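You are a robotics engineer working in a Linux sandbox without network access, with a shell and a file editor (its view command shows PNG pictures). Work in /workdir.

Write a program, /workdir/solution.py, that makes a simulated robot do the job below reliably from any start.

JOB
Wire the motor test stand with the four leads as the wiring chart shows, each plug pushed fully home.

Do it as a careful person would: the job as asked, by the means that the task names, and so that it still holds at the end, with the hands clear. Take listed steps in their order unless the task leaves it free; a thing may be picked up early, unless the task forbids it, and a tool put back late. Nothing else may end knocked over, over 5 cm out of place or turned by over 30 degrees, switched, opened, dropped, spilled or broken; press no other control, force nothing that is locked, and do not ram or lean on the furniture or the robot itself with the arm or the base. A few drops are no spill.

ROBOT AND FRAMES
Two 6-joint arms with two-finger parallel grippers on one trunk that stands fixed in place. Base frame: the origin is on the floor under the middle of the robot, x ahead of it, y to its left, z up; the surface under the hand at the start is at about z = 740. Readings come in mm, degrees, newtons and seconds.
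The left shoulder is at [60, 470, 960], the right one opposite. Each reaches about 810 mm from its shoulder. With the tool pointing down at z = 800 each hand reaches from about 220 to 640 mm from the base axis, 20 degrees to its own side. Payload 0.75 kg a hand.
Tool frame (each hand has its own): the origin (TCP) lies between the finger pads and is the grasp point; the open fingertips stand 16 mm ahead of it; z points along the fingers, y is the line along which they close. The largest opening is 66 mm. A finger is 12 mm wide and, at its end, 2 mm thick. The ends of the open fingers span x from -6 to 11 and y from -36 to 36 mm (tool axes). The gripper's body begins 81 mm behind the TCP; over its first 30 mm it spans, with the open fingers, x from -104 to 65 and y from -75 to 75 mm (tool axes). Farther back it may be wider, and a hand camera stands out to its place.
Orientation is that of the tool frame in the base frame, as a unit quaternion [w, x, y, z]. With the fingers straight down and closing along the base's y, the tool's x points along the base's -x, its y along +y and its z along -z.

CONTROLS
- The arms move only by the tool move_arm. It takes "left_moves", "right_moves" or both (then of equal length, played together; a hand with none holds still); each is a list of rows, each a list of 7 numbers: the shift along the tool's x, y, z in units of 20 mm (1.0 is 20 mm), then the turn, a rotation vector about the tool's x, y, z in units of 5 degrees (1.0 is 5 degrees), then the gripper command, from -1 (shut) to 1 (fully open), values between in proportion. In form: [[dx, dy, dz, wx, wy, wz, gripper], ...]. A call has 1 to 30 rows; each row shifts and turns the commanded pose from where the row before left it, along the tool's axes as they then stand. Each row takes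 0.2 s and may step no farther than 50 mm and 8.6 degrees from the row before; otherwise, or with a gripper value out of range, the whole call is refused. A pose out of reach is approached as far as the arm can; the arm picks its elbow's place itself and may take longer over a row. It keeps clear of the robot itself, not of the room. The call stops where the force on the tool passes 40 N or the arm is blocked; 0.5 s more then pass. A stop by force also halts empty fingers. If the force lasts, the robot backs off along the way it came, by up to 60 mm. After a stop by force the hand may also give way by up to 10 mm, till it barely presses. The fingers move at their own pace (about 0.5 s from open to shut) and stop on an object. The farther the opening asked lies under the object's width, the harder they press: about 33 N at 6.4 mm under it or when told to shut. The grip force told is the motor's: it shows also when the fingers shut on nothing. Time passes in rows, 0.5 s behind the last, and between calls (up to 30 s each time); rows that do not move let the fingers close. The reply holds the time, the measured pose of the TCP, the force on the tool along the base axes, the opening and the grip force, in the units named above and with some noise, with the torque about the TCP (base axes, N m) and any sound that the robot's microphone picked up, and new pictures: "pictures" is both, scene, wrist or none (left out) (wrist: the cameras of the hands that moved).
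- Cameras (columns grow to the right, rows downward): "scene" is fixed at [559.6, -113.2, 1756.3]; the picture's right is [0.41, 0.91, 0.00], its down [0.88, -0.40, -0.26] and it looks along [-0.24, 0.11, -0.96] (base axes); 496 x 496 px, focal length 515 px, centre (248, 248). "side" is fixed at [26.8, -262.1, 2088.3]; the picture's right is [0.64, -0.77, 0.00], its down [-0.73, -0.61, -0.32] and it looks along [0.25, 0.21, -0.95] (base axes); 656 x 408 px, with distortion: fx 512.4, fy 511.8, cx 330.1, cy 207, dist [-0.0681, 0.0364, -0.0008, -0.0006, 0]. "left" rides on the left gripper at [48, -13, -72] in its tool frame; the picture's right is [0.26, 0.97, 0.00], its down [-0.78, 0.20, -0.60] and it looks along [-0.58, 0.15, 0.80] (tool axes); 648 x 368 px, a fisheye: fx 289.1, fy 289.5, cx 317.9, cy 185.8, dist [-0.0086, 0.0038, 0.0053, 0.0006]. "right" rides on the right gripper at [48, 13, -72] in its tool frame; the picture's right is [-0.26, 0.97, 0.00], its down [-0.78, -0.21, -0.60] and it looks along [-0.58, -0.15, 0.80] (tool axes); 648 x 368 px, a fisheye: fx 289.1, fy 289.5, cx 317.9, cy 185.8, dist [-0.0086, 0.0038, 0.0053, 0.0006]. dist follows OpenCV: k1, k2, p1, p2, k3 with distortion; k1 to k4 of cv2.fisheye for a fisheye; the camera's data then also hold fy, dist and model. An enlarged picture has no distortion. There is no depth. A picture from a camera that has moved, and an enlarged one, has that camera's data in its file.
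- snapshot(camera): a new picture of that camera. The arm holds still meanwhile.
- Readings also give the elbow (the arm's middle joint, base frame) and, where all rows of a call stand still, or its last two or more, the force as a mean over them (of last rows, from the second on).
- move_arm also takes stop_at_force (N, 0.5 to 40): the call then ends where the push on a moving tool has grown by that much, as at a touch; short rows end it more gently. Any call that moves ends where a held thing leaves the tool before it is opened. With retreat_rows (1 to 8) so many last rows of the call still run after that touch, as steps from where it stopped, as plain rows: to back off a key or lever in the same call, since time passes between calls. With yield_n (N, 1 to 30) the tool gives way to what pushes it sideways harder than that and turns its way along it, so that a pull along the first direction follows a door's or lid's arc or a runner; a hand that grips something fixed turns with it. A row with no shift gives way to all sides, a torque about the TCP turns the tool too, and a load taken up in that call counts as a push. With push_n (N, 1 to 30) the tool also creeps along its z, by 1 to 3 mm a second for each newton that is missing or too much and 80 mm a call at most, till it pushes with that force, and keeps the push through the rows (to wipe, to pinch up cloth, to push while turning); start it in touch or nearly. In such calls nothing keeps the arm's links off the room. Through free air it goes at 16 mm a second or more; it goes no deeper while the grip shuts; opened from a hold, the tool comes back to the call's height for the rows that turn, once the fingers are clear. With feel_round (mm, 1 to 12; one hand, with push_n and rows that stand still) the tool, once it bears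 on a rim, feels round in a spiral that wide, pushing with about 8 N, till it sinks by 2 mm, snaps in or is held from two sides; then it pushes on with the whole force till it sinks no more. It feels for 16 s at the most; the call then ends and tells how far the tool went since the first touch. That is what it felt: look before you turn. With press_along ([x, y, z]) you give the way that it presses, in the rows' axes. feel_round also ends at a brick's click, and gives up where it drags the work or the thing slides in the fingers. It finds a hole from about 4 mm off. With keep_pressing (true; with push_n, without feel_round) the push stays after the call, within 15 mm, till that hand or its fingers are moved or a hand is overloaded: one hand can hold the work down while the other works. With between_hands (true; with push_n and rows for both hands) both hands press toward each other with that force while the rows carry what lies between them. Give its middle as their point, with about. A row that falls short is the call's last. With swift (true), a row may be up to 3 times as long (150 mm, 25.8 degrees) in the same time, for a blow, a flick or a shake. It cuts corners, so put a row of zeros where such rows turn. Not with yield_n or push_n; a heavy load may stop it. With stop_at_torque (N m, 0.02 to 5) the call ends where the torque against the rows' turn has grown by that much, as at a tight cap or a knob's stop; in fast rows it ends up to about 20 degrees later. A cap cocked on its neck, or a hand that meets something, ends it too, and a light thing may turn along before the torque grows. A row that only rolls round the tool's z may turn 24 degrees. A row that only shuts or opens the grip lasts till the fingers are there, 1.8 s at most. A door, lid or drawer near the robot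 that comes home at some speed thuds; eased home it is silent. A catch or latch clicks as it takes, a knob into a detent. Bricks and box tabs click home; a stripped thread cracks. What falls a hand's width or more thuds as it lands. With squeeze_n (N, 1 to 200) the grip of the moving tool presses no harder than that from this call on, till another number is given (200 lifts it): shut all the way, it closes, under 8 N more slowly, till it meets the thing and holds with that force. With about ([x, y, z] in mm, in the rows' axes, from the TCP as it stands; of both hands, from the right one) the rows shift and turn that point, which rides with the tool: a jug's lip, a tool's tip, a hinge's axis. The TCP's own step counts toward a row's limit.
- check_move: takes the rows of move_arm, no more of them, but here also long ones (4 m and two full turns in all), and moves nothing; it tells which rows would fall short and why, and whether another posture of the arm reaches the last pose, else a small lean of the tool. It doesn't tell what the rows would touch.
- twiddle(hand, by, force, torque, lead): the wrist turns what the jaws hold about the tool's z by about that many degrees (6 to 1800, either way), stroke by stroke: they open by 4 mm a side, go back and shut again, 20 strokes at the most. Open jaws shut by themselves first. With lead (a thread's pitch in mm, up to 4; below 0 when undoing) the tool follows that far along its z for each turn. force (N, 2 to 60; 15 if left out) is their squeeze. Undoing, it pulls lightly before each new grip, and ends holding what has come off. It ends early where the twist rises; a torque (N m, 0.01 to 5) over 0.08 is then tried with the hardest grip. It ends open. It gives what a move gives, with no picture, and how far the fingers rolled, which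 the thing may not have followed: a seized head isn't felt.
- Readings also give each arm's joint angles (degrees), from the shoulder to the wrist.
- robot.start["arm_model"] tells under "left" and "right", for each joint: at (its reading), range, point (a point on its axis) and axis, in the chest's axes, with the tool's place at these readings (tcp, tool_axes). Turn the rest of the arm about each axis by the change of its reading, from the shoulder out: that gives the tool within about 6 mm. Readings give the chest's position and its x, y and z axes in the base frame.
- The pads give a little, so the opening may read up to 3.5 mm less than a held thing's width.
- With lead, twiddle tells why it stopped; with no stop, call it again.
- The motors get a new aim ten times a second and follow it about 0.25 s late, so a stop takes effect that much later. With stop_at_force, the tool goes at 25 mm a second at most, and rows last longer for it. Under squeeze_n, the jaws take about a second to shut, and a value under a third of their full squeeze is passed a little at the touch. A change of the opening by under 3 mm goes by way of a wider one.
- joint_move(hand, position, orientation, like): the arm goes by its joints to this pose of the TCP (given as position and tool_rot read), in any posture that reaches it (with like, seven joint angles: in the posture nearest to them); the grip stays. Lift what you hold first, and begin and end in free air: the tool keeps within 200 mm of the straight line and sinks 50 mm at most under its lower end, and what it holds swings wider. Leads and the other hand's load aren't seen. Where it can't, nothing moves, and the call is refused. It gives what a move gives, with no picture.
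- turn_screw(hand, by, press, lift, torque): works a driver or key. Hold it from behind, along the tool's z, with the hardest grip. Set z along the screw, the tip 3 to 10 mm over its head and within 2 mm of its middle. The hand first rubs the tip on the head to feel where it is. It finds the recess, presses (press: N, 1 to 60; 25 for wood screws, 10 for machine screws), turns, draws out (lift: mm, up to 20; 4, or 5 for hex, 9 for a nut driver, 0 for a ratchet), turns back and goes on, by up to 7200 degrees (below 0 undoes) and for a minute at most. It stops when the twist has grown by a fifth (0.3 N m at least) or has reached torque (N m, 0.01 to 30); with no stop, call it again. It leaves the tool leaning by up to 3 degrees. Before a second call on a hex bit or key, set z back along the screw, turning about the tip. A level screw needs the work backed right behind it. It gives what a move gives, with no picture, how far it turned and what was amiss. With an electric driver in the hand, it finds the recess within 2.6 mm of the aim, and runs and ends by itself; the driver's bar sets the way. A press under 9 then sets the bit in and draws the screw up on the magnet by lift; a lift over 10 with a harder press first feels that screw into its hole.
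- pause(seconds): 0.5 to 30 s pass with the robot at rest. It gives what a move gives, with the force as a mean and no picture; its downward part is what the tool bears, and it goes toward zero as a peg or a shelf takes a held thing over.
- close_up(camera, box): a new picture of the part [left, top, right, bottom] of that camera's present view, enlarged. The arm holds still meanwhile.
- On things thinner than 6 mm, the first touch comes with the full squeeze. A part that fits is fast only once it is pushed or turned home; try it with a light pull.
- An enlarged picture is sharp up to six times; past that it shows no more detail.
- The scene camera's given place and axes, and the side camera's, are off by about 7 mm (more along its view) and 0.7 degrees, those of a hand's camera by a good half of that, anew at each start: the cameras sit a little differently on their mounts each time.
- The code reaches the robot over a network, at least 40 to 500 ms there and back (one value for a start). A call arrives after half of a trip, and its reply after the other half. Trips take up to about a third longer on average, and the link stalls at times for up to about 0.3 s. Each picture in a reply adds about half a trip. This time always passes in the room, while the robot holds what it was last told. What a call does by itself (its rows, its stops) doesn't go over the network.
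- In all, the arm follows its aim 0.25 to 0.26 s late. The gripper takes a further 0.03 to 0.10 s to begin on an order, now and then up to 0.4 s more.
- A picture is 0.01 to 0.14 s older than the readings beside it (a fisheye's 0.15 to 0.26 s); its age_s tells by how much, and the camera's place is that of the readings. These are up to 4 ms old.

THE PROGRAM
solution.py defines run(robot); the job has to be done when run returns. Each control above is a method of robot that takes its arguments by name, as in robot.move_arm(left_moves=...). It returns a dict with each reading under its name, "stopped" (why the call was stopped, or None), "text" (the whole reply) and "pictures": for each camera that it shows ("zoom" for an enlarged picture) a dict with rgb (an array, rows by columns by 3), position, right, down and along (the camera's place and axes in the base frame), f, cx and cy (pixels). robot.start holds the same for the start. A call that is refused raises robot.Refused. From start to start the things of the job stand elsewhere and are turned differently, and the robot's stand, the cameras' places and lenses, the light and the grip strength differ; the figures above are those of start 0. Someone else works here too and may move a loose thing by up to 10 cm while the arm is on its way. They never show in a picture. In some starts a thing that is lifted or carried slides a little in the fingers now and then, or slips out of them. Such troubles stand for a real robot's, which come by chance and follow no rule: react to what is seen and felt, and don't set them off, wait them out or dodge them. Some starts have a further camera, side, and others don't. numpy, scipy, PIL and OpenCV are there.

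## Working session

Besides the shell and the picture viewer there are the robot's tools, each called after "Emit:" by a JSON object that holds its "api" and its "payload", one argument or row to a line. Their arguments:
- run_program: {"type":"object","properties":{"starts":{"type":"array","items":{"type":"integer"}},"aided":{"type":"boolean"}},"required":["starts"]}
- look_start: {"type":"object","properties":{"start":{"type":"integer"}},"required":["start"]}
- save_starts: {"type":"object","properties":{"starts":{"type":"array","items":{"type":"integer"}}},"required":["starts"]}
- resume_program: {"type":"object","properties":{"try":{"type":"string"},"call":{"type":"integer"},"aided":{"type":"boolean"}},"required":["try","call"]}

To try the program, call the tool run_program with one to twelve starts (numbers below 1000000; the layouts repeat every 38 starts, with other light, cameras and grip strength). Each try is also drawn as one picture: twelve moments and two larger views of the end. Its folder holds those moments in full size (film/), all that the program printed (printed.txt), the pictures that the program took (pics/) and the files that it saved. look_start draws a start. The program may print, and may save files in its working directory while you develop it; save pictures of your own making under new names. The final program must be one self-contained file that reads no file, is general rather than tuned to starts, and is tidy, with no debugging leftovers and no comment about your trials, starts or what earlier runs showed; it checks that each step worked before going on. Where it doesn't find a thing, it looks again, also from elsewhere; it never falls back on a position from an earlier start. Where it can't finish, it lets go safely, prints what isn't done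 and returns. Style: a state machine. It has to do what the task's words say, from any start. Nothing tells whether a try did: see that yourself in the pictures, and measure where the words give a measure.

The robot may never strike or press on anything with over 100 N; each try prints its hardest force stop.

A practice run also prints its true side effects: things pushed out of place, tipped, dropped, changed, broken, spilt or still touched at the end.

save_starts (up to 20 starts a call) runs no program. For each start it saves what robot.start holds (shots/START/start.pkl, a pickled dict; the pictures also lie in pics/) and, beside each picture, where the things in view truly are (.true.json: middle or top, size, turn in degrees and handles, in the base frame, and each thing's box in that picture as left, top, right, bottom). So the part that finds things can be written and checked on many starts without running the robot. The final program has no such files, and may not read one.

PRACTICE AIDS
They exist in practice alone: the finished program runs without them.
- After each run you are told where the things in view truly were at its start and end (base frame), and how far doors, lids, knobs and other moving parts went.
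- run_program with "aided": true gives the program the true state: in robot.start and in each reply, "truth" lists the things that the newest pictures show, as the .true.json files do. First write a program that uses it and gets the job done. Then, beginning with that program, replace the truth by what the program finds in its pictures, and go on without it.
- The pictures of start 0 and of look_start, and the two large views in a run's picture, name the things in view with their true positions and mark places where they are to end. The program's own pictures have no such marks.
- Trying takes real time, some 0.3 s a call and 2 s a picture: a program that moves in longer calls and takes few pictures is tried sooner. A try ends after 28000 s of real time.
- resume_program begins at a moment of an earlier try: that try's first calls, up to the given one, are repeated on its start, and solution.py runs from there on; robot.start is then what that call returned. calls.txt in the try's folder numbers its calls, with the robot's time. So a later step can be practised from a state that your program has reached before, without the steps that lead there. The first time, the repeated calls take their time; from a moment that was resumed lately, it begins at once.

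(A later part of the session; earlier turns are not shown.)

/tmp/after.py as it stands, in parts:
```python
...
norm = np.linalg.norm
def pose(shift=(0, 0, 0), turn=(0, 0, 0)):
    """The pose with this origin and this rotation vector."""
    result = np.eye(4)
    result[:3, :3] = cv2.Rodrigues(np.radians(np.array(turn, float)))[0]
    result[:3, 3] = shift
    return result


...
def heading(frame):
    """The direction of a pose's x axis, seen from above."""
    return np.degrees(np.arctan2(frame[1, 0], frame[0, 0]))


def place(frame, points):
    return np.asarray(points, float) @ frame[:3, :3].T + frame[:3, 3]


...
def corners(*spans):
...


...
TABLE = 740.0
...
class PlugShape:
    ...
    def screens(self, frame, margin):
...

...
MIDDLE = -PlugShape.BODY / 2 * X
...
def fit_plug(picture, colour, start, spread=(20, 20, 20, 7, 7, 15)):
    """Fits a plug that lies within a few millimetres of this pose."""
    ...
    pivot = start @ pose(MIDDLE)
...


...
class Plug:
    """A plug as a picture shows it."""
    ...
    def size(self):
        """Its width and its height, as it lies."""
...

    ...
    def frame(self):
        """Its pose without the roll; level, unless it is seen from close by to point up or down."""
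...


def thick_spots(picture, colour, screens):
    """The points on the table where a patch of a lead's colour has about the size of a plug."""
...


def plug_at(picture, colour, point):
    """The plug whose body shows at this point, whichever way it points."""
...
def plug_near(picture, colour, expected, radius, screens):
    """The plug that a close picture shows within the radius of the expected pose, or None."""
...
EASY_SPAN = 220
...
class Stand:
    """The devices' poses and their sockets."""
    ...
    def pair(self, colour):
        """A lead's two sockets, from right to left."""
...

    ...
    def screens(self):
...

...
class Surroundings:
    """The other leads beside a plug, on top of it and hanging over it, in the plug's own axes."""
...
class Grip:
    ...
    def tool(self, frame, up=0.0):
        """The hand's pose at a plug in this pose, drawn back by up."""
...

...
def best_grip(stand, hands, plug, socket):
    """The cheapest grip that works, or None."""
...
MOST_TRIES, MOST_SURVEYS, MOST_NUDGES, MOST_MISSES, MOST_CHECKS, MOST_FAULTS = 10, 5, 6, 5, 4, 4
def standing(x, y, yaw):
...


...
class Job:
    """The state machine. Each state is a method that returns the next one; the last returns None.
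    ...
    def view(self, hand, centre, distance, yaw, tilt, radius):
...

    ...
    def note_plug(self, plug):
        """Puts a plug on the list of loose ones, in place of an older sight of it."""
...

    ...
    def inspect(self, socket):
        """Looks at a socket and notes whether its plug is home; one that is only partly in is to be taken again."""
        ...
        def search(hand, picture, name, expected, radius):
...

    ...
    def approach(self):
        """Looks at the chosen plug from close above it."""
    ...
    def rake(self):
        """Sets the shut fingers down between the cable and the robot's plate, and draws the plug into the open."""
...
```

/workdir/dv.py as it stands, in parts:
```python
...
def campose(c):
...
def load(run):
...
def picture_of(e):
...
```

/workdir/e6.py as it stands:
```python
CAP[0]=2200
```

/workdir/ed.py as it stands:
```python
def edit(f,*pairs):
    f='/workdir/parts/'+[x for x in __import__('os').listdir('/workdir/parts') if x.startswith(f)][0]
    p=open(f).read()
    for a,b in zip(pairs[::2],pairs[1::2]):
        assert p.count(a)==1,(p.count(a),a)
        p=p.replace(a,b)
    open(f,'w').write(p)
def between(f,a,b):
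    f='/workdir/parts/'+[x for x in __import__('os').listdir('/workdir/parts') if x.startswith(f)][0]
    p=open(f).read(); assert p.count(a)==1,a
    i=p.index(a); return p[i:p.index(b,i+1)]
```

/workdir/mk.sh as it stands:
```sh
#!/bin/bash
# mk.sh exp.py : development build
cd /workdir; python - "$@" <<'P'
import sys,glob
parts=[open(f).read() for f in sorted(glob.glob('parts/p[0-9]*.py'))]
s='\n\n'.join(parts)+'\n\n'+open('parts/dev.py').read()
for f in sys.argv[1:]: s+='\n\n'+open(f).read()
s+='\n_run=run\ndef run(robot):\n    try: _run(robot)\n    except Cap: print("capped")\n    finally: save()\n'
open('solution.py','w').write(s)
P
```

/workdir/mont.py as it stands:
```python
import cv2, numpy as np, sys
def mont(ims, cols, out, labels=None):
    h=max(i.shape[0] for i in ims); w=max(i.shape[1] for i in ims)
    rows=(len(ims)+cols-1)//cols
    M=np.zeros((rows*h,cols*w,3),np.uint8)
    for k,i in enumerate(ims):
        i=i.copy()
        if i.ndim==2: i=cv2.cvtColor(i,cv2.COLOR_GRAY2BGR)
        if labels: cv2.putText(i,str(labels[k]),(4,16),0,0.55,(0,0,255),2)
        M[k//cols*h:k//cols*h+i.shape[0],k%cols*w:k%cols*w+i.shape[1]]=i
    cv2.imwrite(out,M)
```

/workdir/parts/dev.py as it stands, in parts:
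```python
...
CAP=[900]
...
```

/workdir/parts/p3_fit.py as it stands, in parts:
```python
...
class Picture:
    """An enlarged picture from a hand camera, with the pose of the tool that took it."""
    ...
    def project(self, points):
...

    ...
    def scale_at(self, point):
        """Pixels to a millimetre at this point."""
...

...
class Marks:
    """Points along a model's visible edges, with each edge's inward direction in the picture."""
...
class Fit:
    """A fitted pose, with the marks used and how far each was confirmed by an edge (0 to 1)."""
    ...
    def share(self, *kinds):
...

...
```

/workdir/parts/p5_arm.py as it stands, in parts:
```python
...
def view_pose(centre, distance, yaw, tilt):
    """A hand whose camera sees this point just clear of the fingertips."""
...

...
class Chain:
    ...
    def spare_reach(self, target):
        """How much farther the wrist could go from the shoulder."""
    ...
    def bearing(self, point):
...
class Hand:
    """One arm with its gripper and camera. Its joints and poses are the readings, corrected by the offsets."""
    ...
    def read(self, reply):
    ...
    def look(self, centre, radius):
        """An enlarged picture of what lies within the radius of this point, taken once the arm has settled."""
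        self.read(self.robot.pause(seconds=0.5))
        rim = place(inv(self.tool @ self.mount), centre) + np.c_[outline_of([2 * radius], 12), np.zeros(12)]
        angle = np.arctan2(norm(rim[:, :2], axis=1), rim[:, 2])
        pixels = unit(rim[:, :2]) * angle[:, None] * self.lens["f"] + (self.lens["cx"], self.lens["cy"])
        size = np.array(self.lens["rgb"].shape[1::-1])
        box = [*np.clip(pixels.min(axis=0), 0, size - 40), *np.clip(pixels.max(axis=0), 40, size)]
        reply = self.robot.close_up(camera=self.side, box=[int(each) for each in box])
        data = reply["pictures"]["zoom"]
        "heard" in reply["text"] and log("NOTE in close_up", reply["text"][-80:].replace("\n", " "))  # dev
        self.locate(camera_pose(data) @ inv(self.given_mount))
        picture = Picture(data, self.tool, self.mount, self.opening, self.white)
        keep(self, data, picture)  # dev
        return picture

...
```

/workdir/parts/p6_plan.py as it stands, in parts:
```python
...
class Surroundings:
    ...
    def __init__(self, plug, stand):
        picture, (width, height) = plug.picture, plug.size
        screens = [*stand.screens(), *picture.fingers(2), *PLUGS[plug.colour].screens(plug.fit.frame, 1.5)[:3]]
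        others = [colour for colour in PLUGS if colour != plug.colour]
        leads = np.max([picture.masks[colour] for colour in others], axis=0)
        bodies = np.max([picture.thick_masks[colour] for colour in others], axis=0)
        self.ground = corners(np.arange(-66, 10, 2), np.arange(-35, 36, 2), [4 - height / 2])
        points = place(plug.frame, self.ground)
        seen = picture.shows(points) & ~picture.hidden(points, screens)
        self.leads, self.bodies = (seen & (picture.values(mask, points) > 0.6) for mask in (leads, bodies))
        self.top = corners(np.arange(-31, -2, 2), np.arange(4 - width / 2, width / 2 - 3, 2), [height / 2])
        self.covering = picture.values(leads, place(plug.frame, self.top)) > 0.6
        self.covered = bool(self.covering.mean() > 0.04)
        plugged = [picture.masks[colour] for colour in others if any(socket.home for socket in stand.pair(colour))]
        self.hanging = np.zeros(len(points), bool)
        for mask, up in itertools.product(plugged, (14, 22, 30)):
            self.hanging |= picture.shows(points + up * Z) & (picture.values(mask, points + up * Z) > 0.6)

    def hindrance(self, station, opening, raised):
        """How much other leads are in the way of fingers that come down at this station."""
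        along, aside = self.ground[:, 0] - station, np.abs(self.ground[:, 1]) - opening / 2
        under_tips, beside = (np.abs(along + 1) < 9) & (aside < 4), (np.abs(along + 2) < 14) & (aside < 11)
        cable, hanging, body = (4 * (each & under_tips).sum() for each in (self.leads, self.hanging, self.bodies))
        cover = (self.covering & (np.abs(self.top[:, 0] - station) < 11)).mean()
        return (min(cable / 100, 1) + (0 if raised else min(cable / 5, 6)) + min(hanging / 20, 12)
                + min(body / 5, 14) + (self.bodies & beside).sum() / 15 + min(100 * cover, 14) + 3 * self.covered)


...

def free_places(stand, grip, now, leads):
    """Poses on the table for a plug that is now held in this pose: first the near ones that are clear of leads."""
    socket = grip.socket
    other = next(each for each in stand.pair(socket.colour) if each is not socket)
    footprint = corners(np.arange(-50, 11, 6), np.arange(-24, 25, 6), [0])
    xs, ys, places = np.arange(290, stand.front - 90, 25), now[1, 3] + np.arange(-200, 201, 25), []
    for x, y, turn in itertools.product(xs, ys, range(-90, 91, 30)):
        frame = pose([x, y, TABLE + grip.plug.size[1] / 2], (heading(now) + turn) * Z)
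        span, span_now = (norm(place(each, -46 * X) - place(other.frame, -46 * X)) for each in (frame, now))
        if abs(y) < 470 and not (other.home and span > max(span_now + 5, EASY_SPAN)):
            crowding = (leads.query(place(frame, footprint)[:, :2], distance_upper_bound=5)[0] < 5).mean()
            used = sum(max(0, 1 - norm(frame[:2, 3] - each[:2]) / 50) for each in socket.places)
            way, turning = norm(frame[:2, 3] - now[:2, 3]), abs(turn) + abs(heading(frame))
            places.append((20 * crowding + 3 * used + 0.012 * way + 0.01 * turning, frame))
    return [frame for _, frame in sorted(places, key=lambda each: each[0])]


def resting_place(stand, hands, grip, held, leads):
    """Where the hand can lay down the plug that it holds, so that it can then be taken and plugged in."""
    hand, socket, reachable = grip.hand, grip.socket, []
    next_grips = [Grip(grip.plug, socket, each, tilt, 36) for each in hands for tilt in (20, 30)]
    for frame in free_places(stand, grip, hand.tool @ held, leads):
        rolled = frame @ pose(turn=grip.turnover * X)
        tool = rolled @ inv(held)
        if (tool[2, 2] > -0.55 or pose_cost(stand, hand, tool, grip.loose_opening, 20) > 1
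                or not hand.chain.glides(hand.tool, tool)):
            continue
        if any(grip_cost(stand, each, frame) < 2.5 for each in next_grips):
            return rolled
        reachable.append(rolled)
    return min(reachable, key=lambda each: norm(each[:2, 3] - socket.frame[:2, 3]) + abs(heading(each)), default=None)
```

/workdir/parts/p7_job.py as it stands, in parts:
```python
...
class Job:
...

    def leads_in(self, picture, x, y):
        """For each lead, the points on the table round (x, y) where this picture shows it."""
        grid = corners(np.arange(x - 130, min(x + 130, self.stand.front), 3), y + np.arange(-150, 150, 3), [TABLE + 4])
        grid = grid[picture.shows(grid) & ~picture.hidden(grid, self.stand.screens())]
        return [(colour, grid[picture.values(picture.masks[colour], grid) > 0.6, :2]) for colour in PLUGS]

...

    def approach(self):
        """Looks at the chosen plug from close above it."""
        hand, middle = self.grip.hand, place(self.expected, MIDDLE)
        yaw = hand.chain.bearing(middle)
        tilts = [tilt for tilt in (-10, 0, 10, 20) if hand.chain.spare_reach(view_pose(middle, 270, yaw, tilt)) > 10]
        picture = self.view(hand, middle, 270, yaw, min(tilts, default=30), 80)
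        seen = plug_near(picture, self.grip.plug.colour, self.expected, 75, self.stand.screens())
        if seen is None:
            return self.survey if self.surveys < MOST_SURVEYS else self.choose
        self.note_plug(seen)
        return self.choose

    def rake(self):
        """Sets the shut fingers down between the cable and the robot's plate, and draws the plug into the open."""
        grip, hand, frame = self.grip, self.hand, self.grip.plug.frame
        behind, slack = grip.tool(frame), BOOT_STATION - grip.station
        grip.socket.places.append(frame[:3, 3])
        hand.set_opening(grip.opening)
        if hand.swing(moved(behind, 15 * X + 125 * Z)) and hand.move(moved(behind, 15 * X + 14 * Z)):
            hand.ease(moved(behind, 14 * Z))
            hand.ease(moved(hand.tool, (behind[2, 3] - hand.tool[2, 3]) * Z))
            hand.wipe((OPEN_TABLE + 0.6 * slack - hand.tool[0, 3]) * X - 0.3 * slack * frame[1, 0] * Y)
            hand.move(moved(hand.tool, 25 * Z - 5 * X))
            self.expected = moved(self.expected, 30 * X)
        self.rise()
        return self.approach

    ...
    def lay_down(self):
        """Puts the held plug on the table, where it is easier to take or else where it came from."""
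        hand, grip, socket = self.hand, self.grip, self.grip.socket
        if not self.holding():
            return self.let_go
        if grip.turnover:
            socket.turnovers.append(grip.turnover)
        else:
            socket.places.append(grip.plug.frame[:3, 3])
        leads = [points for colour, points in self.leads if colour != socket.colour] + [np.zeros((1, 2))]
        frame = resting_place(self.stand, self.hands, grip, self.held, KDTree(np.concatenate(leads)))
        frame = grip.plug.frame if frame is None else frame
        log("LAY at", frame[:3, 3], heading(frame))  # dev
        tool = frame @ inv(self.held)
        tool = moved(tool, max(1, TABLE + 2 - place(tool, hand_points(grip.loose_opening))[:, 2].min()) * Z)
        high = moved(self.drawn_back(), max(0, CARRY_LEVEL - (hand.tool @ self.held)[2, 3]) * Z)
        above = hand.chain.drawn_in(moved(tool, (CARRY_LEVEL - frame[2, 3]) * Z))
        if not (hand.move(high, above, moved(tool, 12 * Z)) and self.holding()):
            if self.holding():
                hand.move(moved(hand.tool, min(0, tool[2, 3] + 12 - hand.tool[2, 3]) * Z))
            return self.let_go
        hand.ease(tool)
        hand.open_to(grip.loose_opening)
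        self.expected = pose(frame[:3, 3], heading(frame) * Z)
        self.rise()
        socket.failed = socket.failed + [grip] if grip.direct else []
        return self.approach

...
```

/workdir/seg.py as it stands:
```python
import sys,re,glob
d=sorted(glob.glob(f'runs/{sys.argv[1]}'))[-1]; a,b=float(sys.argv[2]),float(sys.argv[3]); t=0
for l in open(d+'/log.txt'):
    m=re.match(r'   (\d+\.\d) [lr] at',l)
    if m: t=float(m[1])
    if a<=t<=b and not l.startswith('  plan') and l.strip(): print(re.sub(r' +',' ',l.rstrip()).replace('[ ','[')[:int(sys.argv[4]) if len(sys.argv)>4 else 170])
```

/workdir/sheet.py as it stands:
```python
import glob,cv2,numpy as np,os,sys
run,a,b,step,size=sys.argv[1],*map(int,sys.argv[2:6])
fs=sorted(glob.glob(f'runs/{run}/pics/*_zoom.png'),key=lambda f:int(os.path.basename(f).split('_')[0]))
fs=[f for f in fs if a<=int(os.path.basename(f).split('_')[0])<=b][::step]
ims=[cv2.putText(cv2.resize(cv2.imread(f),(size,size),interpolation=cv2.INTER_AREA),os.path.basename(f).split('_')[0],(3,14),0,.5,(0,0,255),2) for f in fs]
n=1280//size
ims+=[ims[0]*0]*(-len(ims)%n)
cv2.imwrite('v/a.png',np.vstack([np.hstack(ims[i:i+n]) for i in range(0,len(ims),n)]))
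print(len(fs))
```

View /workdir/v/a.png

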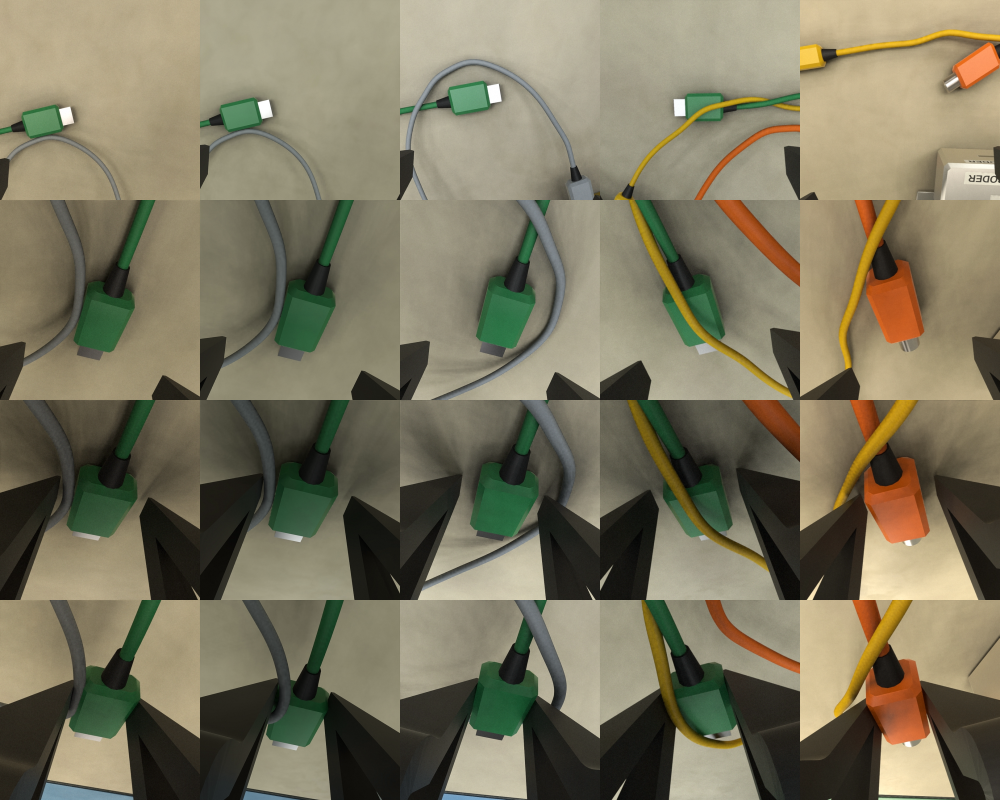

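```bash
cd /workdir && cp -r parts parts_old8 && cat > t22.py <<'EOF'
exec(open('dv.py').read())
import re
cases=[]
for run in sorted(r for r in glob.glob('runs/0*') if 30<=int(r[5:8])<=42):
    try: LOG,_=pickle.load(open(run+'/log.pkl','rb')); L=open(run+'/log.txt').read().split('\n')
    except Exception: continue
    txt='\n'.join(L); m=re.search(r'calibrated \[([^\]]*)\]',txt)
    if not m: continue
    v=np.array(m.group(1).split(),float)[12:].reshape(-1,3); v=v[np.argsort(-v[:,1])]
    home={};state=None;pend=None
    for n,l in enumerate(L):
        if l.startswith('STATE'): state=l.split()[1]
        m=re.match(r'  \[(\d+)\] inspect (\w+) (-?[\d.]+) (-?[\d.]+): share [^\[]*\[([^\]]*)\]',l)
        if m and not L[n-1].startswith(f'  [{m.group(1)}] inspect'):
            home[(m.group(2),round(float(m.group(5).split()[1])/135))]=(float(m.group(3))<.5,float(m.group(5).split()[1]))
        m=re.match(r'  \[(\d+)\] (orange|yellow|green|grey) ',l)
        if m and state=='approach': pend=(int(m.group(1)),m.group(2))
        if l.startswith('  PLAN'):
            if pend and l.split()[1]==pend[1] and 'close' in l:
                e=LOG[pend[0]]
                cases.append(dict(run=run,i=pend[0],colour=pend[1],e=e,dev=v,home=[(k[0],y) for k,(h,y) in home.items() if h],to=re.search(r'-> (\w+)',l).group(1),line=l))
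            pend=None
print(len(cases)); pickle.dump(cases,open('plans.pkl','wb'))
EOF
python t22.py; cat > t23.py <<'EOF'
exec(open('dv.py').read())
import types
def log(*a): pass
cases=pickle.load(open('plans.pkl','rb'))
rob=types.SimpleNamespace(start=pickle.load(open('shots/11/start.pkl','rb')))
hands=[Hand(rob,s) for s in('left','right')]
def setup(c):
    stand=Stand({n:standing(*v) for n,v in zip(('jog box','servo drive','motor block'),c['dev'])})
    for col,y in c['home']: min(stand.pair(col),key=lambda s:abs(s.frame[1,3]-y)).home=True
    sock=next(s for s in stand.pair(c['colour']) if s.device.startswith(c['to'])); sock.home=False
    tag,fr,sh=c['e']['fits'][0]
    plug=Plug(c['colour'],Fit(fr,Marks(None,None,None,np.zeros(20)),np.full(20,sh)),picture_of(c['e']),True)
    return stand,sock,plug
def desc(g): return 'none' if g is None else f'{"D" if g.direct else "R" if g.rakes else "S"} st{g.station} op{g.opening} d{g.depth:.0f} r{g.roll} h{g.hindrance:.1f} c{g.cost:.1f}'
if __name__=='__main__':
    sel=[]
    for k,c in enumerate(cases):
        stand,sock,plug=setup(c); a=Surroundings(plug,stand)
        near=(np.abs(a.ground[:,0]+18)<14)&(np.abs(a.ground[:,1])<plug.size[0]/2+11)
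        if (a.hanging&near).sum()>0: sel.append(k)
    print(len(sel)); pickle.dump(sel,open('sel.pkl','wb'))
    old={}
    for k in sel:
        stand,sock,plug=setup(cases[k]); old[k]=desc(best_grip(stand,hands,plug,sock))
    pickle.dump(old,open('oldplans.pkl','wb'))
EOF
time python t23.py
```

```text
433
35
real	1m14.044s
user	1m10.912s
sys	0m1.754s
```

```bash
cd /workdir && python - <<'EOF'
from ed import *
edit('p6','itertools.product(plugged, (14, 22, 30))','itertools.product(plugged, (0, 7, 14, 22, 30))','min(hanging / 20, 12)','min(hanging / 8, 16)')
EOF
cat > t24.py <<'EOF'
__name__='x'; exec(open('t23.py').read())
old=pickle.load(open('oldplans.pkl','rb')); ims=[]
for k in old:
    stand,sock,plug=setup(cases[k]); g=best_grip(stand,hands,plug,sock); d=desc(g)
    if d.split()[:5]!=old[k].split()[:5]:
        print(k,cases[k]['run'][5:],plug.colour,'|',old[k],'|',d)
        pic=plug.picture; im=np.ascontiguousarray(pic.rgb[...,::-1])
        if g:
            for s in(-1,1):
                p=pic.project(place(g.tool(plug.frame),[(x,s*(g.opening/2+1),16) for x in(-6,6)])).astype(int); cv2.line(im,tuple(p[0].tolist()),tuple(p[1].tolist()),(255,0,0),3)
        c=pic.project(plug.middle); r=45*pic.scale_at(plug.middle)
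        im=cv2.warpAffine(im,np.array([[80/r,0,80-c[0]*80/r],[0,80/r,80-c[1]*80/r]]),(160,160),flags=cv2.INTER_AREA)
        ims.append(cv2.putText(im,f'{k} {d[:10]}',(2,12),0,.45,(0,0,255),1))
ims+=[ims[0]*0]*(-len(ims)%8)
cv2.imwrite('v/a.png',np.vstack([np.hstack(ims[i:i+8]) for i in range(0,len(ims),8)]))
EOF
python t24.py
```

```text
8 030_start14 green | D st-22 op37 d-1 r0 h4.4 c6.6 | S st-42.5 op17 d5 r0 h0.0 c11.2
88 031_start24 orange | D st-26 op35 d6 r0 h0.0 c1.7 | D st-17 op35 d3 r-7 h0.0 c1.9
129 031_start30 green | D st-17 op37 d3 r0 h0.4 c0.4 | D st-13 op37 d3 r0 h0.0 c0.4
181 036_start72 grey | D st-13 op29 d5 r0 h5.2 c6.1 | S st-42.5 op23 d7 r0 h0.0 c10.4
291 041_start110 grey | D st-13 op29 d5 r0 h3.8 c4.7 | S st-42.5 op23 d7 r0 h0.0 c10.4
340 041_start128 green | D st-22 op37 d-1 r0 h5.3 c7.5 | S st-42.5 op17 d5 r0 h0.0 c11.2
376 042_start134 green | D st-17 op37 d3 r0 h0.4 c0.4 | D st-17 op31 d3 r0 h0.0 c0.5
```

View /workdir/v/a.png

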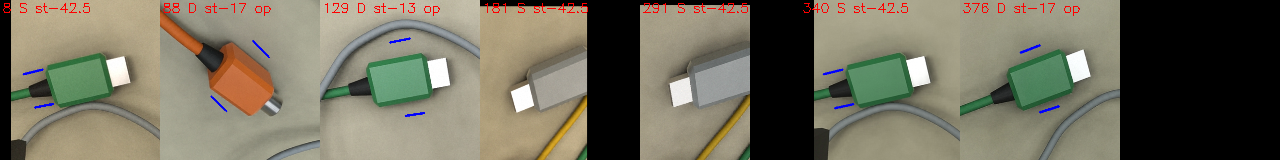

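```bash
cd /workdir && python - <<'EOF'
from ed import *
edit('p7',between('p7','    def approach(self):','    def rake(self):'),
'''    def approach(self):
        """Looks at the chosen plug from close above it; if it lies off the picture's middle, once more."""
        seen = self.look_closely(self.expected)
        if seen and norm((seen.middle - place(self.expected, MIDDLE))[:2]) > 35:
            seen = self.look_closely(seen.fit.frame) or seen
        if seen is None:
            return self.survey if self.surveys < MOST_SURVEYS else self.choose
        self.note_plug(seen)
        return self.choose

''',
'''    def leads_in(self''','''    def look_closely(self, expected):
        """The chosen plug, as its hand sees it from close above this pose, or None."""
        hand, middle = self.grip.hand, place(expected, MIDDLE)
        yaw = hand.chain.bearing(middle)
        tilts = [tilt for tilt in (-10, 0, 10, 20) if hand.chain.spare_reach(view_pose(middle, 270, yaw, tilt)) > 10]
        picture = self.view(hand, middle, 270, yaw, min(tilts, default=30), 80)
        return plug_near(picture, self.grip.plug.colour, expected, 75, self.stand.screens())

    def leads_in(self''')
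EOF
cat > e10.py <<'EOF'
CAP[0]=2600
_r0=run
def run(robot):
    robot.pause(seconds=1)
    a=robot.snapshot(camera='left'); b=robot.snapshot(camera='right')
    robot.start={**robot.start,**robot.pause(seconds=1),'pictures':{**a['pictures'],**b['pictures']}}
    _r0(robot)
_sv=Job.survey
_first=[1]
def survey(s):
    if _first:
        _first.clear()
        for k in sorted(s.stand.sockets,key=lambda k:k.frame[1,3]): s.inspect(k)
        s.plugs=[]
    return _sv(s)
Job.survey=survey
EOF
./mk.sh e10.py; python sheet.py 045_start250 715 792 1 128; awk '$1>=690 && $1<=745 && $4!="pause"{printf "%s:%s ",$1,substr($4,1,1)}' runs/045_start250/calls.txt; ls runs/045_start250/pics | grep png | sed 's/_zoom.png//' | sort -n | awk '$1>=715 && $1<=792' | tr '\n' ' '
```

```text
23
691:c 692:m 694:c 695:m 697:c 698:m 700:c 701:m 703:c 704:m 706:c 707:m 709:c 710:m 712:c 713:m 715:c 716:m 717:m 719:c 720:m 722:c 723:m 725:c 726:m 728:c 729:m 730:m 732:c 733:m 734:m 736:c 737:m 738:m 739:m 741:c 742:m 743:m 744:m 745:m 716 719 725 728 731 734 737 742 745 748 751 754 757 760 763 766 769 773 776 780 783 787 791 
```

Emit:
{"api": "resume_program", "payload": {
  "try": "045_start250",
  "call": 715
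}}

```text
start 250: the program ran to its end; ended at 1076 s after 227 calls; force stops 1, the hardest at 40 N; side effects: none; picture: runs/046_start250/film.png
truly, at the start (base frame, mm): orange lead middle [391.0, -149.0, 745.0]; orange plug middle [416.0, 53.0, 750.0], turned -7.0 degrees; orange plug middle [364.0, -350.0, 750.0], turned 173.0 degrees; grey lead middle [374.0, 81.0, 744.0]; grey plug middle [429.0, 255.0, 748.0], turned -18.0 degrees; grey plug middle [315.0, -92.0, 749.0], turned 161.0 degrees; yellow lead middle [265.0, -57.0, 743.0]; yellow plug middle [345.0, 183.0, 748.0], turned -21.0 degrees; yellow plug middle [200.0, -301.0, 748.0], turned 167.0 degrees; green lead middle [325.0, 70.0, 743.0]; green plug middle [301.0, 382.0, 747.0], turned 4.0 degrees; green plug middle [344.0, -242.0, 747.0], turned -177.0 degrees
truly, at the end (base frame, mm): orange lead middle [362.0, -76.0, 762.0]; orange plug middle [469.0, 5.0, 776.0], turned -90.0 degrees; orange plug middle [469.0, -155.0, 776.0], turned -89.0 degrees; grey lead middle [375.0, 249.0, 780.0]; grey plug middle [468.0, 320.0, 776.0], turned -90.0 degrees; grey plug middle [468.0, 185.0, 776.0], turned -91.0 degrees; yellow lead middle [351.0, -70.0, 757.0]; yellow plug middle [469.0, 65.0, 776.0], turned -90.0 degrees; yellow plug middle [469.0, -215.0, 776.0], turned -90.0 degrees; green lead middle [341.0, -78.0, 754.0]; green plug middle [468.0, 125.0, 776.0], turned -90.0 degrees; green plug middle [468.0, -275.0, 776.0], turned -90.0 degrees
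All eight plugs are home.
```

```bash
cd /workdir && grep -E "PLAN|LAY|STOP|\] grey" runs/046_start250/log.txt | cut -c1-190 | head -30; python sheet.py 045_start250 800 950 2 105 >/dev/null; python - <<'EOF'
exec(open('dv.py').read())
import json,os
# headings of the grey plug in the failed try's approach pictures
for n in (806,823,841,857,875,891,926,945):
    f=f'runs/045_start250/pics/{n}_zoom'; d=json.load(open(f+'.json')); rgb=cv2.imread(f+'.png')[...,::-1].copy()
    cam=campose(d); pic=Picture(dict(rgb=rgb,f=d['f'],cx=d['cx'],cy=d['cy']),cam@pose([0,0,-500]),pose([0,0,500]),66,np.median(rgb.reshape(-1,3),axis=0))
    ps=[plug_at(pic,'grey',p) for p in thick_spots(pic,'grey',[])]
    p=max(ps,key=Plug.quality); p=plug_near(pic,'grey',p.fit.frame,5,[]) if 0 else p
    best=max([Plug('grey',fit_plug(pic,'grey',p.frame@pose(turn=r*X)),pic,True) for r in (0,45,90,135)],key=lambda q:q.fit.share())
    print(n,best.middle.round(),round(heading(best.frame)),'roll',round(best.roll),round(best.fit.share(),2))
EOF
```

```text
  PLAN grey [457. 248. 768.] -> jog b t0f0 left direct st -17 op 35 dep 1.1 roll -14 tilt 10 yaw 0 hind 0.0 cost 4.0 post -1.8 
  [35] grey 0.82: share 0.81 n 153 [469.4 254.8 744.9] hd 86.9 [-1.3  0.5]
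  PLAN grey [468. 238. 745.] -> jog b t0f0 left SHIFT st -17 op 35 dep 2.2 roll -18 tilt 0 yaw 0 hind 0.0 cost 13.3 post -3.0 close
  [36] grey 0.86: share 0.68 n 321 [465.3 259.  746.4] hd 87.0 [-0.7  0.1]
  [37] grey 0.89: share 0.72 n 353 [465.  259.3 746.6] hd 87.1 [-0.4 -0.1]
LAY at [390.   256.92 748.5 ] 57.65162753138538
  [38] grey 0.77 on side: share 0.81 n 175 [381.  259.3 748.2] hd 82.7 [89.7  8.7]
  PLAN grey [379. 243. 751.] -> jog b t1f0 left SHIFT st -42.5 op 17 dep 5.0 roll -26 tilt -14 yaw 180 hind 0.0 cost 13.8 post -3.0 close
  [39] grey 0.93 on side: share 0.77 n 314 [376.7 256.3 748.8] hd 82.8 [89.4  8.6]
LAY at [365.   261.57 750.5 ] 23.083486227567008
  [40] grey 0.80: share 0.92 n 195 [319.5 271.6 744.5] hd 92.1 [0.6 1.8]
  PLAN grey [320. 255. 745.] -> jog b t2f0 left direct st -17 op 35 dep 4.8 roll 0 tilt 20 yaw 0 hind 0.0 cost 0.0 post -2.8 close
  [41] grey 0.90: share 0.75 n 295 [315.7 276.9 747.5] hd 91.7 [-0.3 -0.2]
  [42] grey 0.93: share 0.74 n 313 [315.7 277.3 748.1] hd 91.8 [-0.3  0.1]
806 [380. 265. 745.] 68 roll 90 0.92
823 [309. 264. 744.] 98 roll 88 0.92
841 [354. 258. 745.] 84 roll 89 0.85
857 [291. 240. 744.] 108 roll 88 0.91
875 [331. 238. 745.] 97 roll 88 0.85
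891 [278. 211. 746.] 118 roll 108 0.88
926 [303. 220. 744.] 107 roll 89 0.92
945 [264. 206. 746.] 113 roll 130 0.89
```

```bash
cd /workdir && python - <<'EOF'
from ed import *
edit('p6',between('p6','def free_places','def resting_place'),
'''def free_places(stand, grip, now, leads):
    """Poses on the table for a plug that is now held in this pose: first the near ones that are clear of leads.

    A plug that is being rolled over is best left as it lay, or its lead would spring back and roll it again.
    """
    socket, now, strain = grip.socket, grip.plug.frame if grip.turnover else now, 3 if grip.turnover else 1
    other = next(each for each in stand.pair(socket.colour) if each is not socket)
    footprint = corners(np.arange(-50, 11, 6), np.arange(-24, 25, 6), [0])
    xs, ys, places = np.arange(290, stand.front - 90, 25), now[1, 3] + np.arange(-200, 201, 25), []
    for x, y, turn in itertools.product(xs, ys, range(-90, 91, 30)):
        frame = pose([x, y, TABLE + grip.plug.size[1] / 2], (heading(now) + turn) * Z)
        span, span_now = (norm(place(each, -46 * X) - place(other.frame, -46 * X)) for each in (frame, now))
        if abs(y) < 470 and not (other.home and span > max(span_now + 5, EASY_SPAN)):
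            crowding = (leads.query(place(frame, footprint)[:, :2], distance_upper_bound=5)[0] < 5).mean()
            used = sum(max(0, 1 - norm(frame[:2, 3] - each[:2]) / 50) for each in socket.places)
            change = 0.012 * norm(frame[:2, 3] - now[:2, 3]) + 0.01 * abs(turn)
            places.append((20 * crowding + 3 * used + strain * change + 0.01 * abs(heading(frame)), frame))
    return [frame for _, frame in sorted(places, key=lambda each: each[0])]


''')
import glob,os
calls=[l.split() for l in open('runs/045_start250/calls.txt')]
cu=[c[0] for c in calls if c[3]=='close_up']
ps=sorted(int(os.path.basename(f).split('_')[0]) for f in glob.glob('runs/045_start250/pics/*_zoom.png'))
print(len(cu),len(ps),[(p,c) for p,c in zip(ps,cu) if p in (806,823,841,857,875,891,926,945)])
EOF
./mk.sh e10.py
```

```text
236 236 [(806, '751'), (823, '767'), (841, '784'), (857, '800'), (875, '817'), (891, '833'), (926, '866'), (945, '884')]
```

Emit:
{"api": "resume_program", "payload": {
  "try": "045_start250",
  "call": 800
}}

```text
start 250: the program ran to its end; ended at 1348 s after 306 calls; force stops 0; side effects: none; picture: runs/047_start250/film.png
truly, at the start (base frame, mm): orange lead middle [391.0, -149.0, 745.0]; orange plug middle [416.0, 53.0, 750.0], turned -7.0 degrees; orange plug middle [364.0, -350.0, 750.0], turned 173.0 degrees; grey lead middle [374.0, 81.0, 744.0]; grey plug middle [429.0, 255.0, 748.0], turned -18.0 degrees; grey plug middle [315.0, -92.0, 749.0], turned 161.0 degrees; yellow lead middle [265.0, -57.0, 743.0]; yellow plug middle [345.0, 183.0, 748.0], turned -21.0 degrees; yellow plug middle [200.0, -301.0, 748.0], turned 167.0 degrees; green lead middle [325.0, 70.0, 743.0]; green plug middle [301.0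, 382.0, 747.0], turned 4.0 degrees; green plug middle [344.0, -242.0, 747.0], turned -177.0 degrees
truly, at the end (base frame, mm): orange lead middle [362.0, -76.0, 762.0]; orange plug middle [469.0, 5.0, 776.0], turned -90.0 degrees; orange plug middle [469.0, -155.0, 776.0], turned -89.0 degrees; grey lead middle [353.0, 163.0, 766.0]; grey plug middle [288.0, 256.0, 750.0], turned 170.0 degrees; grey plug middle [468.0, 185.0, 776.0], turned -90.0 degrees; yellow lead middle [351.0, -71.0, 757.0]; yellow plug middle [469.0, 65.0, 776.0], turned -90.0 degrees; yellow plug middle [469.0, -215.0, 776.0], turned -90.0 degrees; green lead middle [341.0, -75.0, 754.0]; green plug middle [468.0, 125.0, 776.0], turned -90.0 degrees; green plug middle [468.0, -275.0, 776.0], turned -90.0 degrees
Not done: the grey plug is not home in the jog box.
```

```bash
cd /workdir && grep -E "PLAN|LAY|STOP|\] grey" runs/047_start250/log.txt | sed 's/-> jog b//; s/hind.*//; s/share//; s/ n [0-9]*//' | cut -c1-150 | head -34; python seg.py 047_start250 1060 1082 130 2>/dev/null | head -24
```

```text
  PLAN grey [286. 223. 728.]  t0f0 left direct st -17 op 35 dep 4.8 roll 0 tilt 20 yaw 0 
  [35] grey 0.81 on side:  0.79 [279.  244.1 747.9] hd 106.1 [89.8  0.2]
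  PLAN grey [284. 228. 748.]  t0f0 left SHIFT st -42.5 op 17 dep 5.0 roll 26 tilt -14 yaw 180 
  [36] grey 0.72 on side:  0.85 [277.3 243.3 748.6] hd 106.2 [90.2 -0.4]
LAY at [315.   244.08 750.5 ] 106.13568431157765
  [37] grey 0.82 on side:  0.88 [324.1 245.5 748.1] hd 94.4 [89.7  0.3]
  PLAN grey [325. 229. 748.]  t1f0 left SHIFT st -42.5 op 17 dep 5.0 roll -26 tilt -14 yaw 180 
  [38] grey 0.91 on side:  0.87 [321.7 243.7 748.6] hd 94.6 [89.6 -0.2]
LAY at [315.   245.46 750.5 ] 64.37109585112428
  [39] grey 0.93 on side:  0.78 [298.8 239.2 750.1] hd 96.9 [108.8  -0.3]
  PLAN grey [301. 222. 750.]  t2f0 left SHIFT st -42.5 op 23 dep 5.1 roll -26 tilt -14 yaw 180 
  [40] grey 0.99 on side:  0.84 [297.  237.8 750.5] hd 96.8 [108.   -0.1]
LAY at [290.   239.15 750.5 ] 66.85956561873608
  [41] grey 0.92 on side:  0.77 [260.8 225.9 751. ] hd 115.0 [122.5  -0.2]
  PLAN grey [268. 210. 751.]  t3f0 left SHIFT st -42.5 op 17 dep 5.9 roll 34 tilt -14 yaw 180 
  [42] grey 0.83 on side:  0.79 [259.6 225.1 751.8] hd 114.5 [122.4  -0.8]
LAY at [315.   225.86 750.5 ] 114.99558229201602
  [43] grey 0.83 on side:  0.92 [261.7 225.4 748.8] hd 118.3 [93.6  0. ]
  [44] grey 0.83 on side:  0.89 [261.4 225.6 747.9] hd 118.2 [93.8  0.2]
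  PLAN grey [269. 211. 748.]  t4f0 left SHIFT st -42.5 op 17 dep 5.0 roll 26 tilt -14 yaw 180 
  [45] grey 0.77 on side:  0.87 [260.5 224.7 748.3] hd 118.2 [93.6 -0.1]
LAY at [315.   275.62 750.5 ] 118.23966657256985
  [46] grey 0.80 on side:  0.84 [328.1 271.6 747.5] hd 81.2 [89.8  0.4]
  PLAN grey [325. 255. 748.]  t5f0 left SHIFT st -42.5 op 17 dep 5.0 roll -26 tilt -14 yaw 180 
  [47] grey 0.89 on side:  0.87 [324.2 269.6 748.5] hd 81.5 [89.7 -0.2]
LAY at [340.   271.64 750.5 ] 51.153855861169035
  [48] grey 0.83 on side:  0.92 [324.6 271.1 748.1] hd 82.8 [89.9 -0. ]
  PLAN grey [322. 254. 748.]  t6f0 left SHIFT st -42.5 op 17 dep 5.0 roll 26 tilt -14 yaw 180 
  [49] grey 0.76 on side:  0.85 [321.2 269.5 748.2] hd 82.9 [90.3 -0.2]
LAY at [340.   271.07 750.5 ] 82.78160272438471
  [50] grey 0.82 on side:  0.85 [343.3 272.  747.5] hd 77.4 [89.9  0.9]
  PLAN grey [340. 255. 748.]  t7f0 left SHIFT st -42.5 op 17 dep 5.0 roll -26 tilt -14 yaw 180 
  [51] grey 0.93 on side:  0.86 [339.4 270.2 748.5] hd 77.8 [89.7 -0.3]
LAY at [340.   272.05 750.5 ] 47.418947105878374
 1061.2 l at [315. 206. 877.7] 6 err [-0.3 -0.4 -0.3] F [-7.9 7. -0.1] w 51.8 g 0.2
 1062.6 l at [316.2 205.3 799.1] 4 err [0.8 -1. 1.2] F [1. -1.7 3.5] w 51.8 g 0.1
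 [36] grey 0.72 on side: share 0.85 n 312 [277.3 243.3 748.6] hd 106.2 [90.2 -0.4]
 1065.3 l at [315.5 206. 797.2] 1 err [0.1 -0.3 -0.7] F [-2. 0.4 2.7] w 17.0 g 0.1
 1066.3 l at [302. 201. 771.8] 2 err [1.5 -0.8 1.3] F [1.9 -0.7 3.1] w 17.0 g 0.0
 1068.1 l at [296.7 200.5 757.8] 6 err [2. 0.3 -0.1] F [2.4 -0.9 5.7] w 16.6 g 0.1
 1069.3 l at [296.6 200.5 757.8] 3 err [1.9 0.4 -0.1] F [8.9 -4.5 -2.3] w 17.0 g 0.1
GRASP error [-0.19 -1.94 -0.07]
 1070.3 l at [293.8 200. 757.8] 1 err [-0.8 -0.2 -0.1] F [6.4 -5.8 -1.1] w 2.2 g 23.2
STATE lift
 1071.7 l at [319.8 197.3 809.2] 4 err [-3. -0.6 -4.3] F [-1. 0.3 -5.9] w 2.2 g 23.1
STATE lay_down
LAY at [315. 244.08 750.5 ] 106.13568431157765
 1075.7 l at [324.1 198.4 778. ] 16 err [3.7 1. 6. ] F [-0.6 7.3 4.7] w 2.2 g 23.3
 1077.5 l at [321.3 195.1 759.2] 6 err [0.9 -2.4 -0.9] F [-1. 1.9 3.3] w 2.2 g 23.3
 1078.5 l at [320.8 195.3 758.9] 1 err [0.4 -2.1 -1.2] F [-1.7 6.1 3.8] w 16.3 g 0.0
 1080.5 l at [299.8 186.2 887.6] 7 err [-0.3 1.4 -2.4] F [0.6 0.3 -5.7] w 16.3 g 0.1
STATE approach
```

```bash
cd /workdir && python - <<'EOF'
from ed import *
old=open('parts_old8/p6_plan.py').read()
edit('p6',between('p6','def free_places','def resting_place'),old[old.index('def free_places'):old.index('def resting_place')])
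edit('p7','''        else:
            socket.places.append(grip.plug.frame[:3, 3])
''','''        if not grip.turnover or len(socket.turnovers) > 2:
            socket.places.append(grip.plug.frame[:3, 3])
''')
EOF
./mk.sh e10.py; diff parts_old8/p6_plan.py parts/p6_plan.py
```

```text
89c89
<         for mask, up in itertools.product(plugged, (14, 22, 30)):
---
>         for mask, up in itertools.product(plugged, (0, 7, 14, 22, 30)):
98c98
<         return (min(cable / 100, 1) + (0 if raised else min(cable / 5, 6)) + min(hanging / 20, 12)
---
>         return (min(cable / 100, 1) + (0 if raised else min(cable / 5, 6)) + min(hanging / 8, 16)
```

Emit:
{"api": "resume_program", "payload": {
  "try": "045_start250",
  "call": 800
}}

```text
start 250: the program ran to its end; ended at 1358 s after 310 calls; force stops 0; side effects: none; picture: runs/048_start250/film.png
truly, at the start (base frame, mm): orange lead middle [391.0, -149.0, 745.0]; orange plug middle [416.0, 53.0, 750.0], turned -7.0 degrees; orange plug middle [364.0, -350.0, 750.0], turned 173.0 degrees; grey lead middle [374.0, 81.0, 744.0]; grey plug middle [429.0, 255.0, 748.0], turned -18.0 degrees; grey plug middle [315.0, -92.0, 749.0], turned 161.0 degrees; yellow lead middle [265.0, -57.0, 743.0]; yellow plug middle [345.0, 183.0, 748.0], turned -21.0 degrees; yellow plug middle [200.0, -301.0, 748.0], turned 167.0 degrees; green lead middle [325.0, 70.0, 743.0]; green plug middle [301.0, 382.0, 747.0], turned 4.0 degrees; green plug middle [344.0, -242.0, 747.0], turned -177.0 degrees
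truly, at the end (base frame, mm): orange lead middle [362.0, -76.0, 762.0]; orange plug middle [469.0, 5.0, 776.0], turned -90.0 degrees; orange plug middle [469.0, -155.0, 776.0], turned -89.0 degrees; grey lead middle [348.0, 122.0, 766.0]; grey plug middle [242.0, 104.0, 753.0], turned -131.0 degrees; grey plug middle [468.0, 185.0, 776.0], turned -89.0 degrees; yellow lead middle [351.0, -70.0, 757.0]; yellow plug middle [469.0, 65.0, 776.0], turned -90.0 degrees; yellow plug middle [469.0, -215.0, 776.0], turned -90.0 degrees; green lead middle [341.0, -75.0, 754.0]; green plug middle [468.0, 125.0, 776.0], turned -90.0 degrees; green plug middle [468.0, -275.0, 776.0], turned -90.0 degrees
Not done: the grey plug is not home in the jog box.
```

```bash
cd /workdir && grep -E "PLAN|LAY|\] grey" runs/048_start250/log.txt | sed 's/-> jog b//; s/hind.*//; s/share//; s/ n [0-9]*//; s/ op.*roll/ roll/; s/PLAN grey \[[^]]*\]//; s/\(LAY at.*\] *-\?[0-9]*\)\.[0-9]*$/\1/' | awk '/LAY/{print; k=1; next} /t[0-9]f/{print; next} k{print; k=0}' | cut -c1-110 | paste - - - | head -12; python - <<'EOF'
import pickle,cv2,numpy as np
LOG,_=pickle.load(open('/workdir/runs/048_start250/log.pkl','rb'))
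ids=[i for i,e in enumerate(LOG) if e['fits'] and e['fits'][0][0]=='survey' and len(e['fits'])][:2]+[36,37]
cv2.imwrite('/workdir/v/a.png',np.hstack([cv2.resize(cv2.imdecode(LOG[i]['jpg'],1)[...,::-1],(300,300),interpolation=cv2.INTER_AREA) for i in ids]))
EOF
```

```text
    t0f0 left direct st -17 roll 0 tilt 20 yaw 0 	    t0f0 left SHIFT st -42.5 roll 26 tilt -14 yaw 180 	LAY at [315.   240.95 750.5 ] 106
  [37] grey 0.80 on side:  0.87 [322.8 243.6 747.5] hd 95.3 [89.   1.4]	    t1f0 left SHIFT st -42.5 roll -26 tilt -14 yaw 180 	LAY at [290.   230.72 750.5 ] 66
  [39] grey 0.91 on side:  0.81 [262.7 216.9 749.9] hd 114.9 [106.4  -0.2]	    t2f0 right SHIFT st -42.5 roll -26 tilt 28 yaw 0 	    t3f1 left SHIFT st -42.5 roll 26 tilt -14 yaw 180 
LAY at [315.   242.87 750.5 ] 116	  [43] grey 0.77 on side:  0.85 [252.4 201.6 748.1] hd 130.1 [90.1 -0.1]	    t4f0 left SHIFT st -42.5 roll -26 tilt -14 yaw 180 
LAY at [315.   204.57 750.5 ] 39	  [46] grey 1.00:  0.87 [283.2 218.7 751.3] hd 95.2 [128.    0.2]	    t5f0 left SHIFT st -17 roll 0 tilt 0 yaw 0 
LAY at [290.   166.09 748.5 ] 65	  [49] grey 0.85 on side:  0.86 [274.4 171.9 748.5] hd 113.5 [96.5  0. ]	    t6f0 right SHIFT st -42.5 roll -26 tilt 14 yaw 0 
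LAY at [290.   104.39 750.5 ] 53	  [51] grey 1.00:  0.86 [236.9 106.6 747.5] hd 140.2 [140.5   0. ]	    t7f0 left SHIFT st -17 roll 0 tilt 0 yaw 0 
LAY at [290.   100.18 748.5 ] -129	  [54] grey 0.90 on side:  0.81 [251.4 141.  752.1] hd 127.2 [115.1  -0.3]	    t8f0 left SHIFT st -42.5 roll 34 tilt -14 yaw 180 
    t9f1 right SHIFT st -42.5 roll -26 tilt 28 yaw 0 	LAY at [290.   107.77 750.5 ] 59	  [59] grey 1.00:  0.86 [237.9 112.1 747.4] hd 138.6 [139.1   0. ]
```

View /workdir/v/a.png

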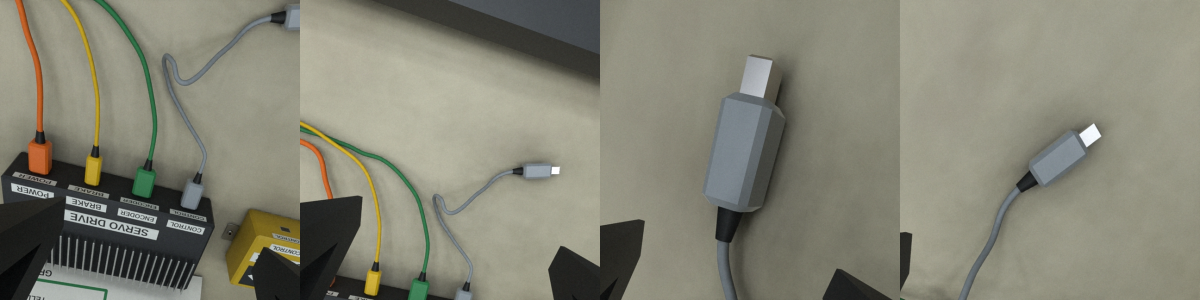

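```bash
cd /workdir && python - <<'EOF'
from ed import *
edit('p7','''        if not grip.turnover or len(socket.turnovers) > 2:
''','''        else:
''')
EOF
diff -r parts_old8 parts | grep -c '^[<>]'; ./mk.sh e6.py
```

```text
22
```

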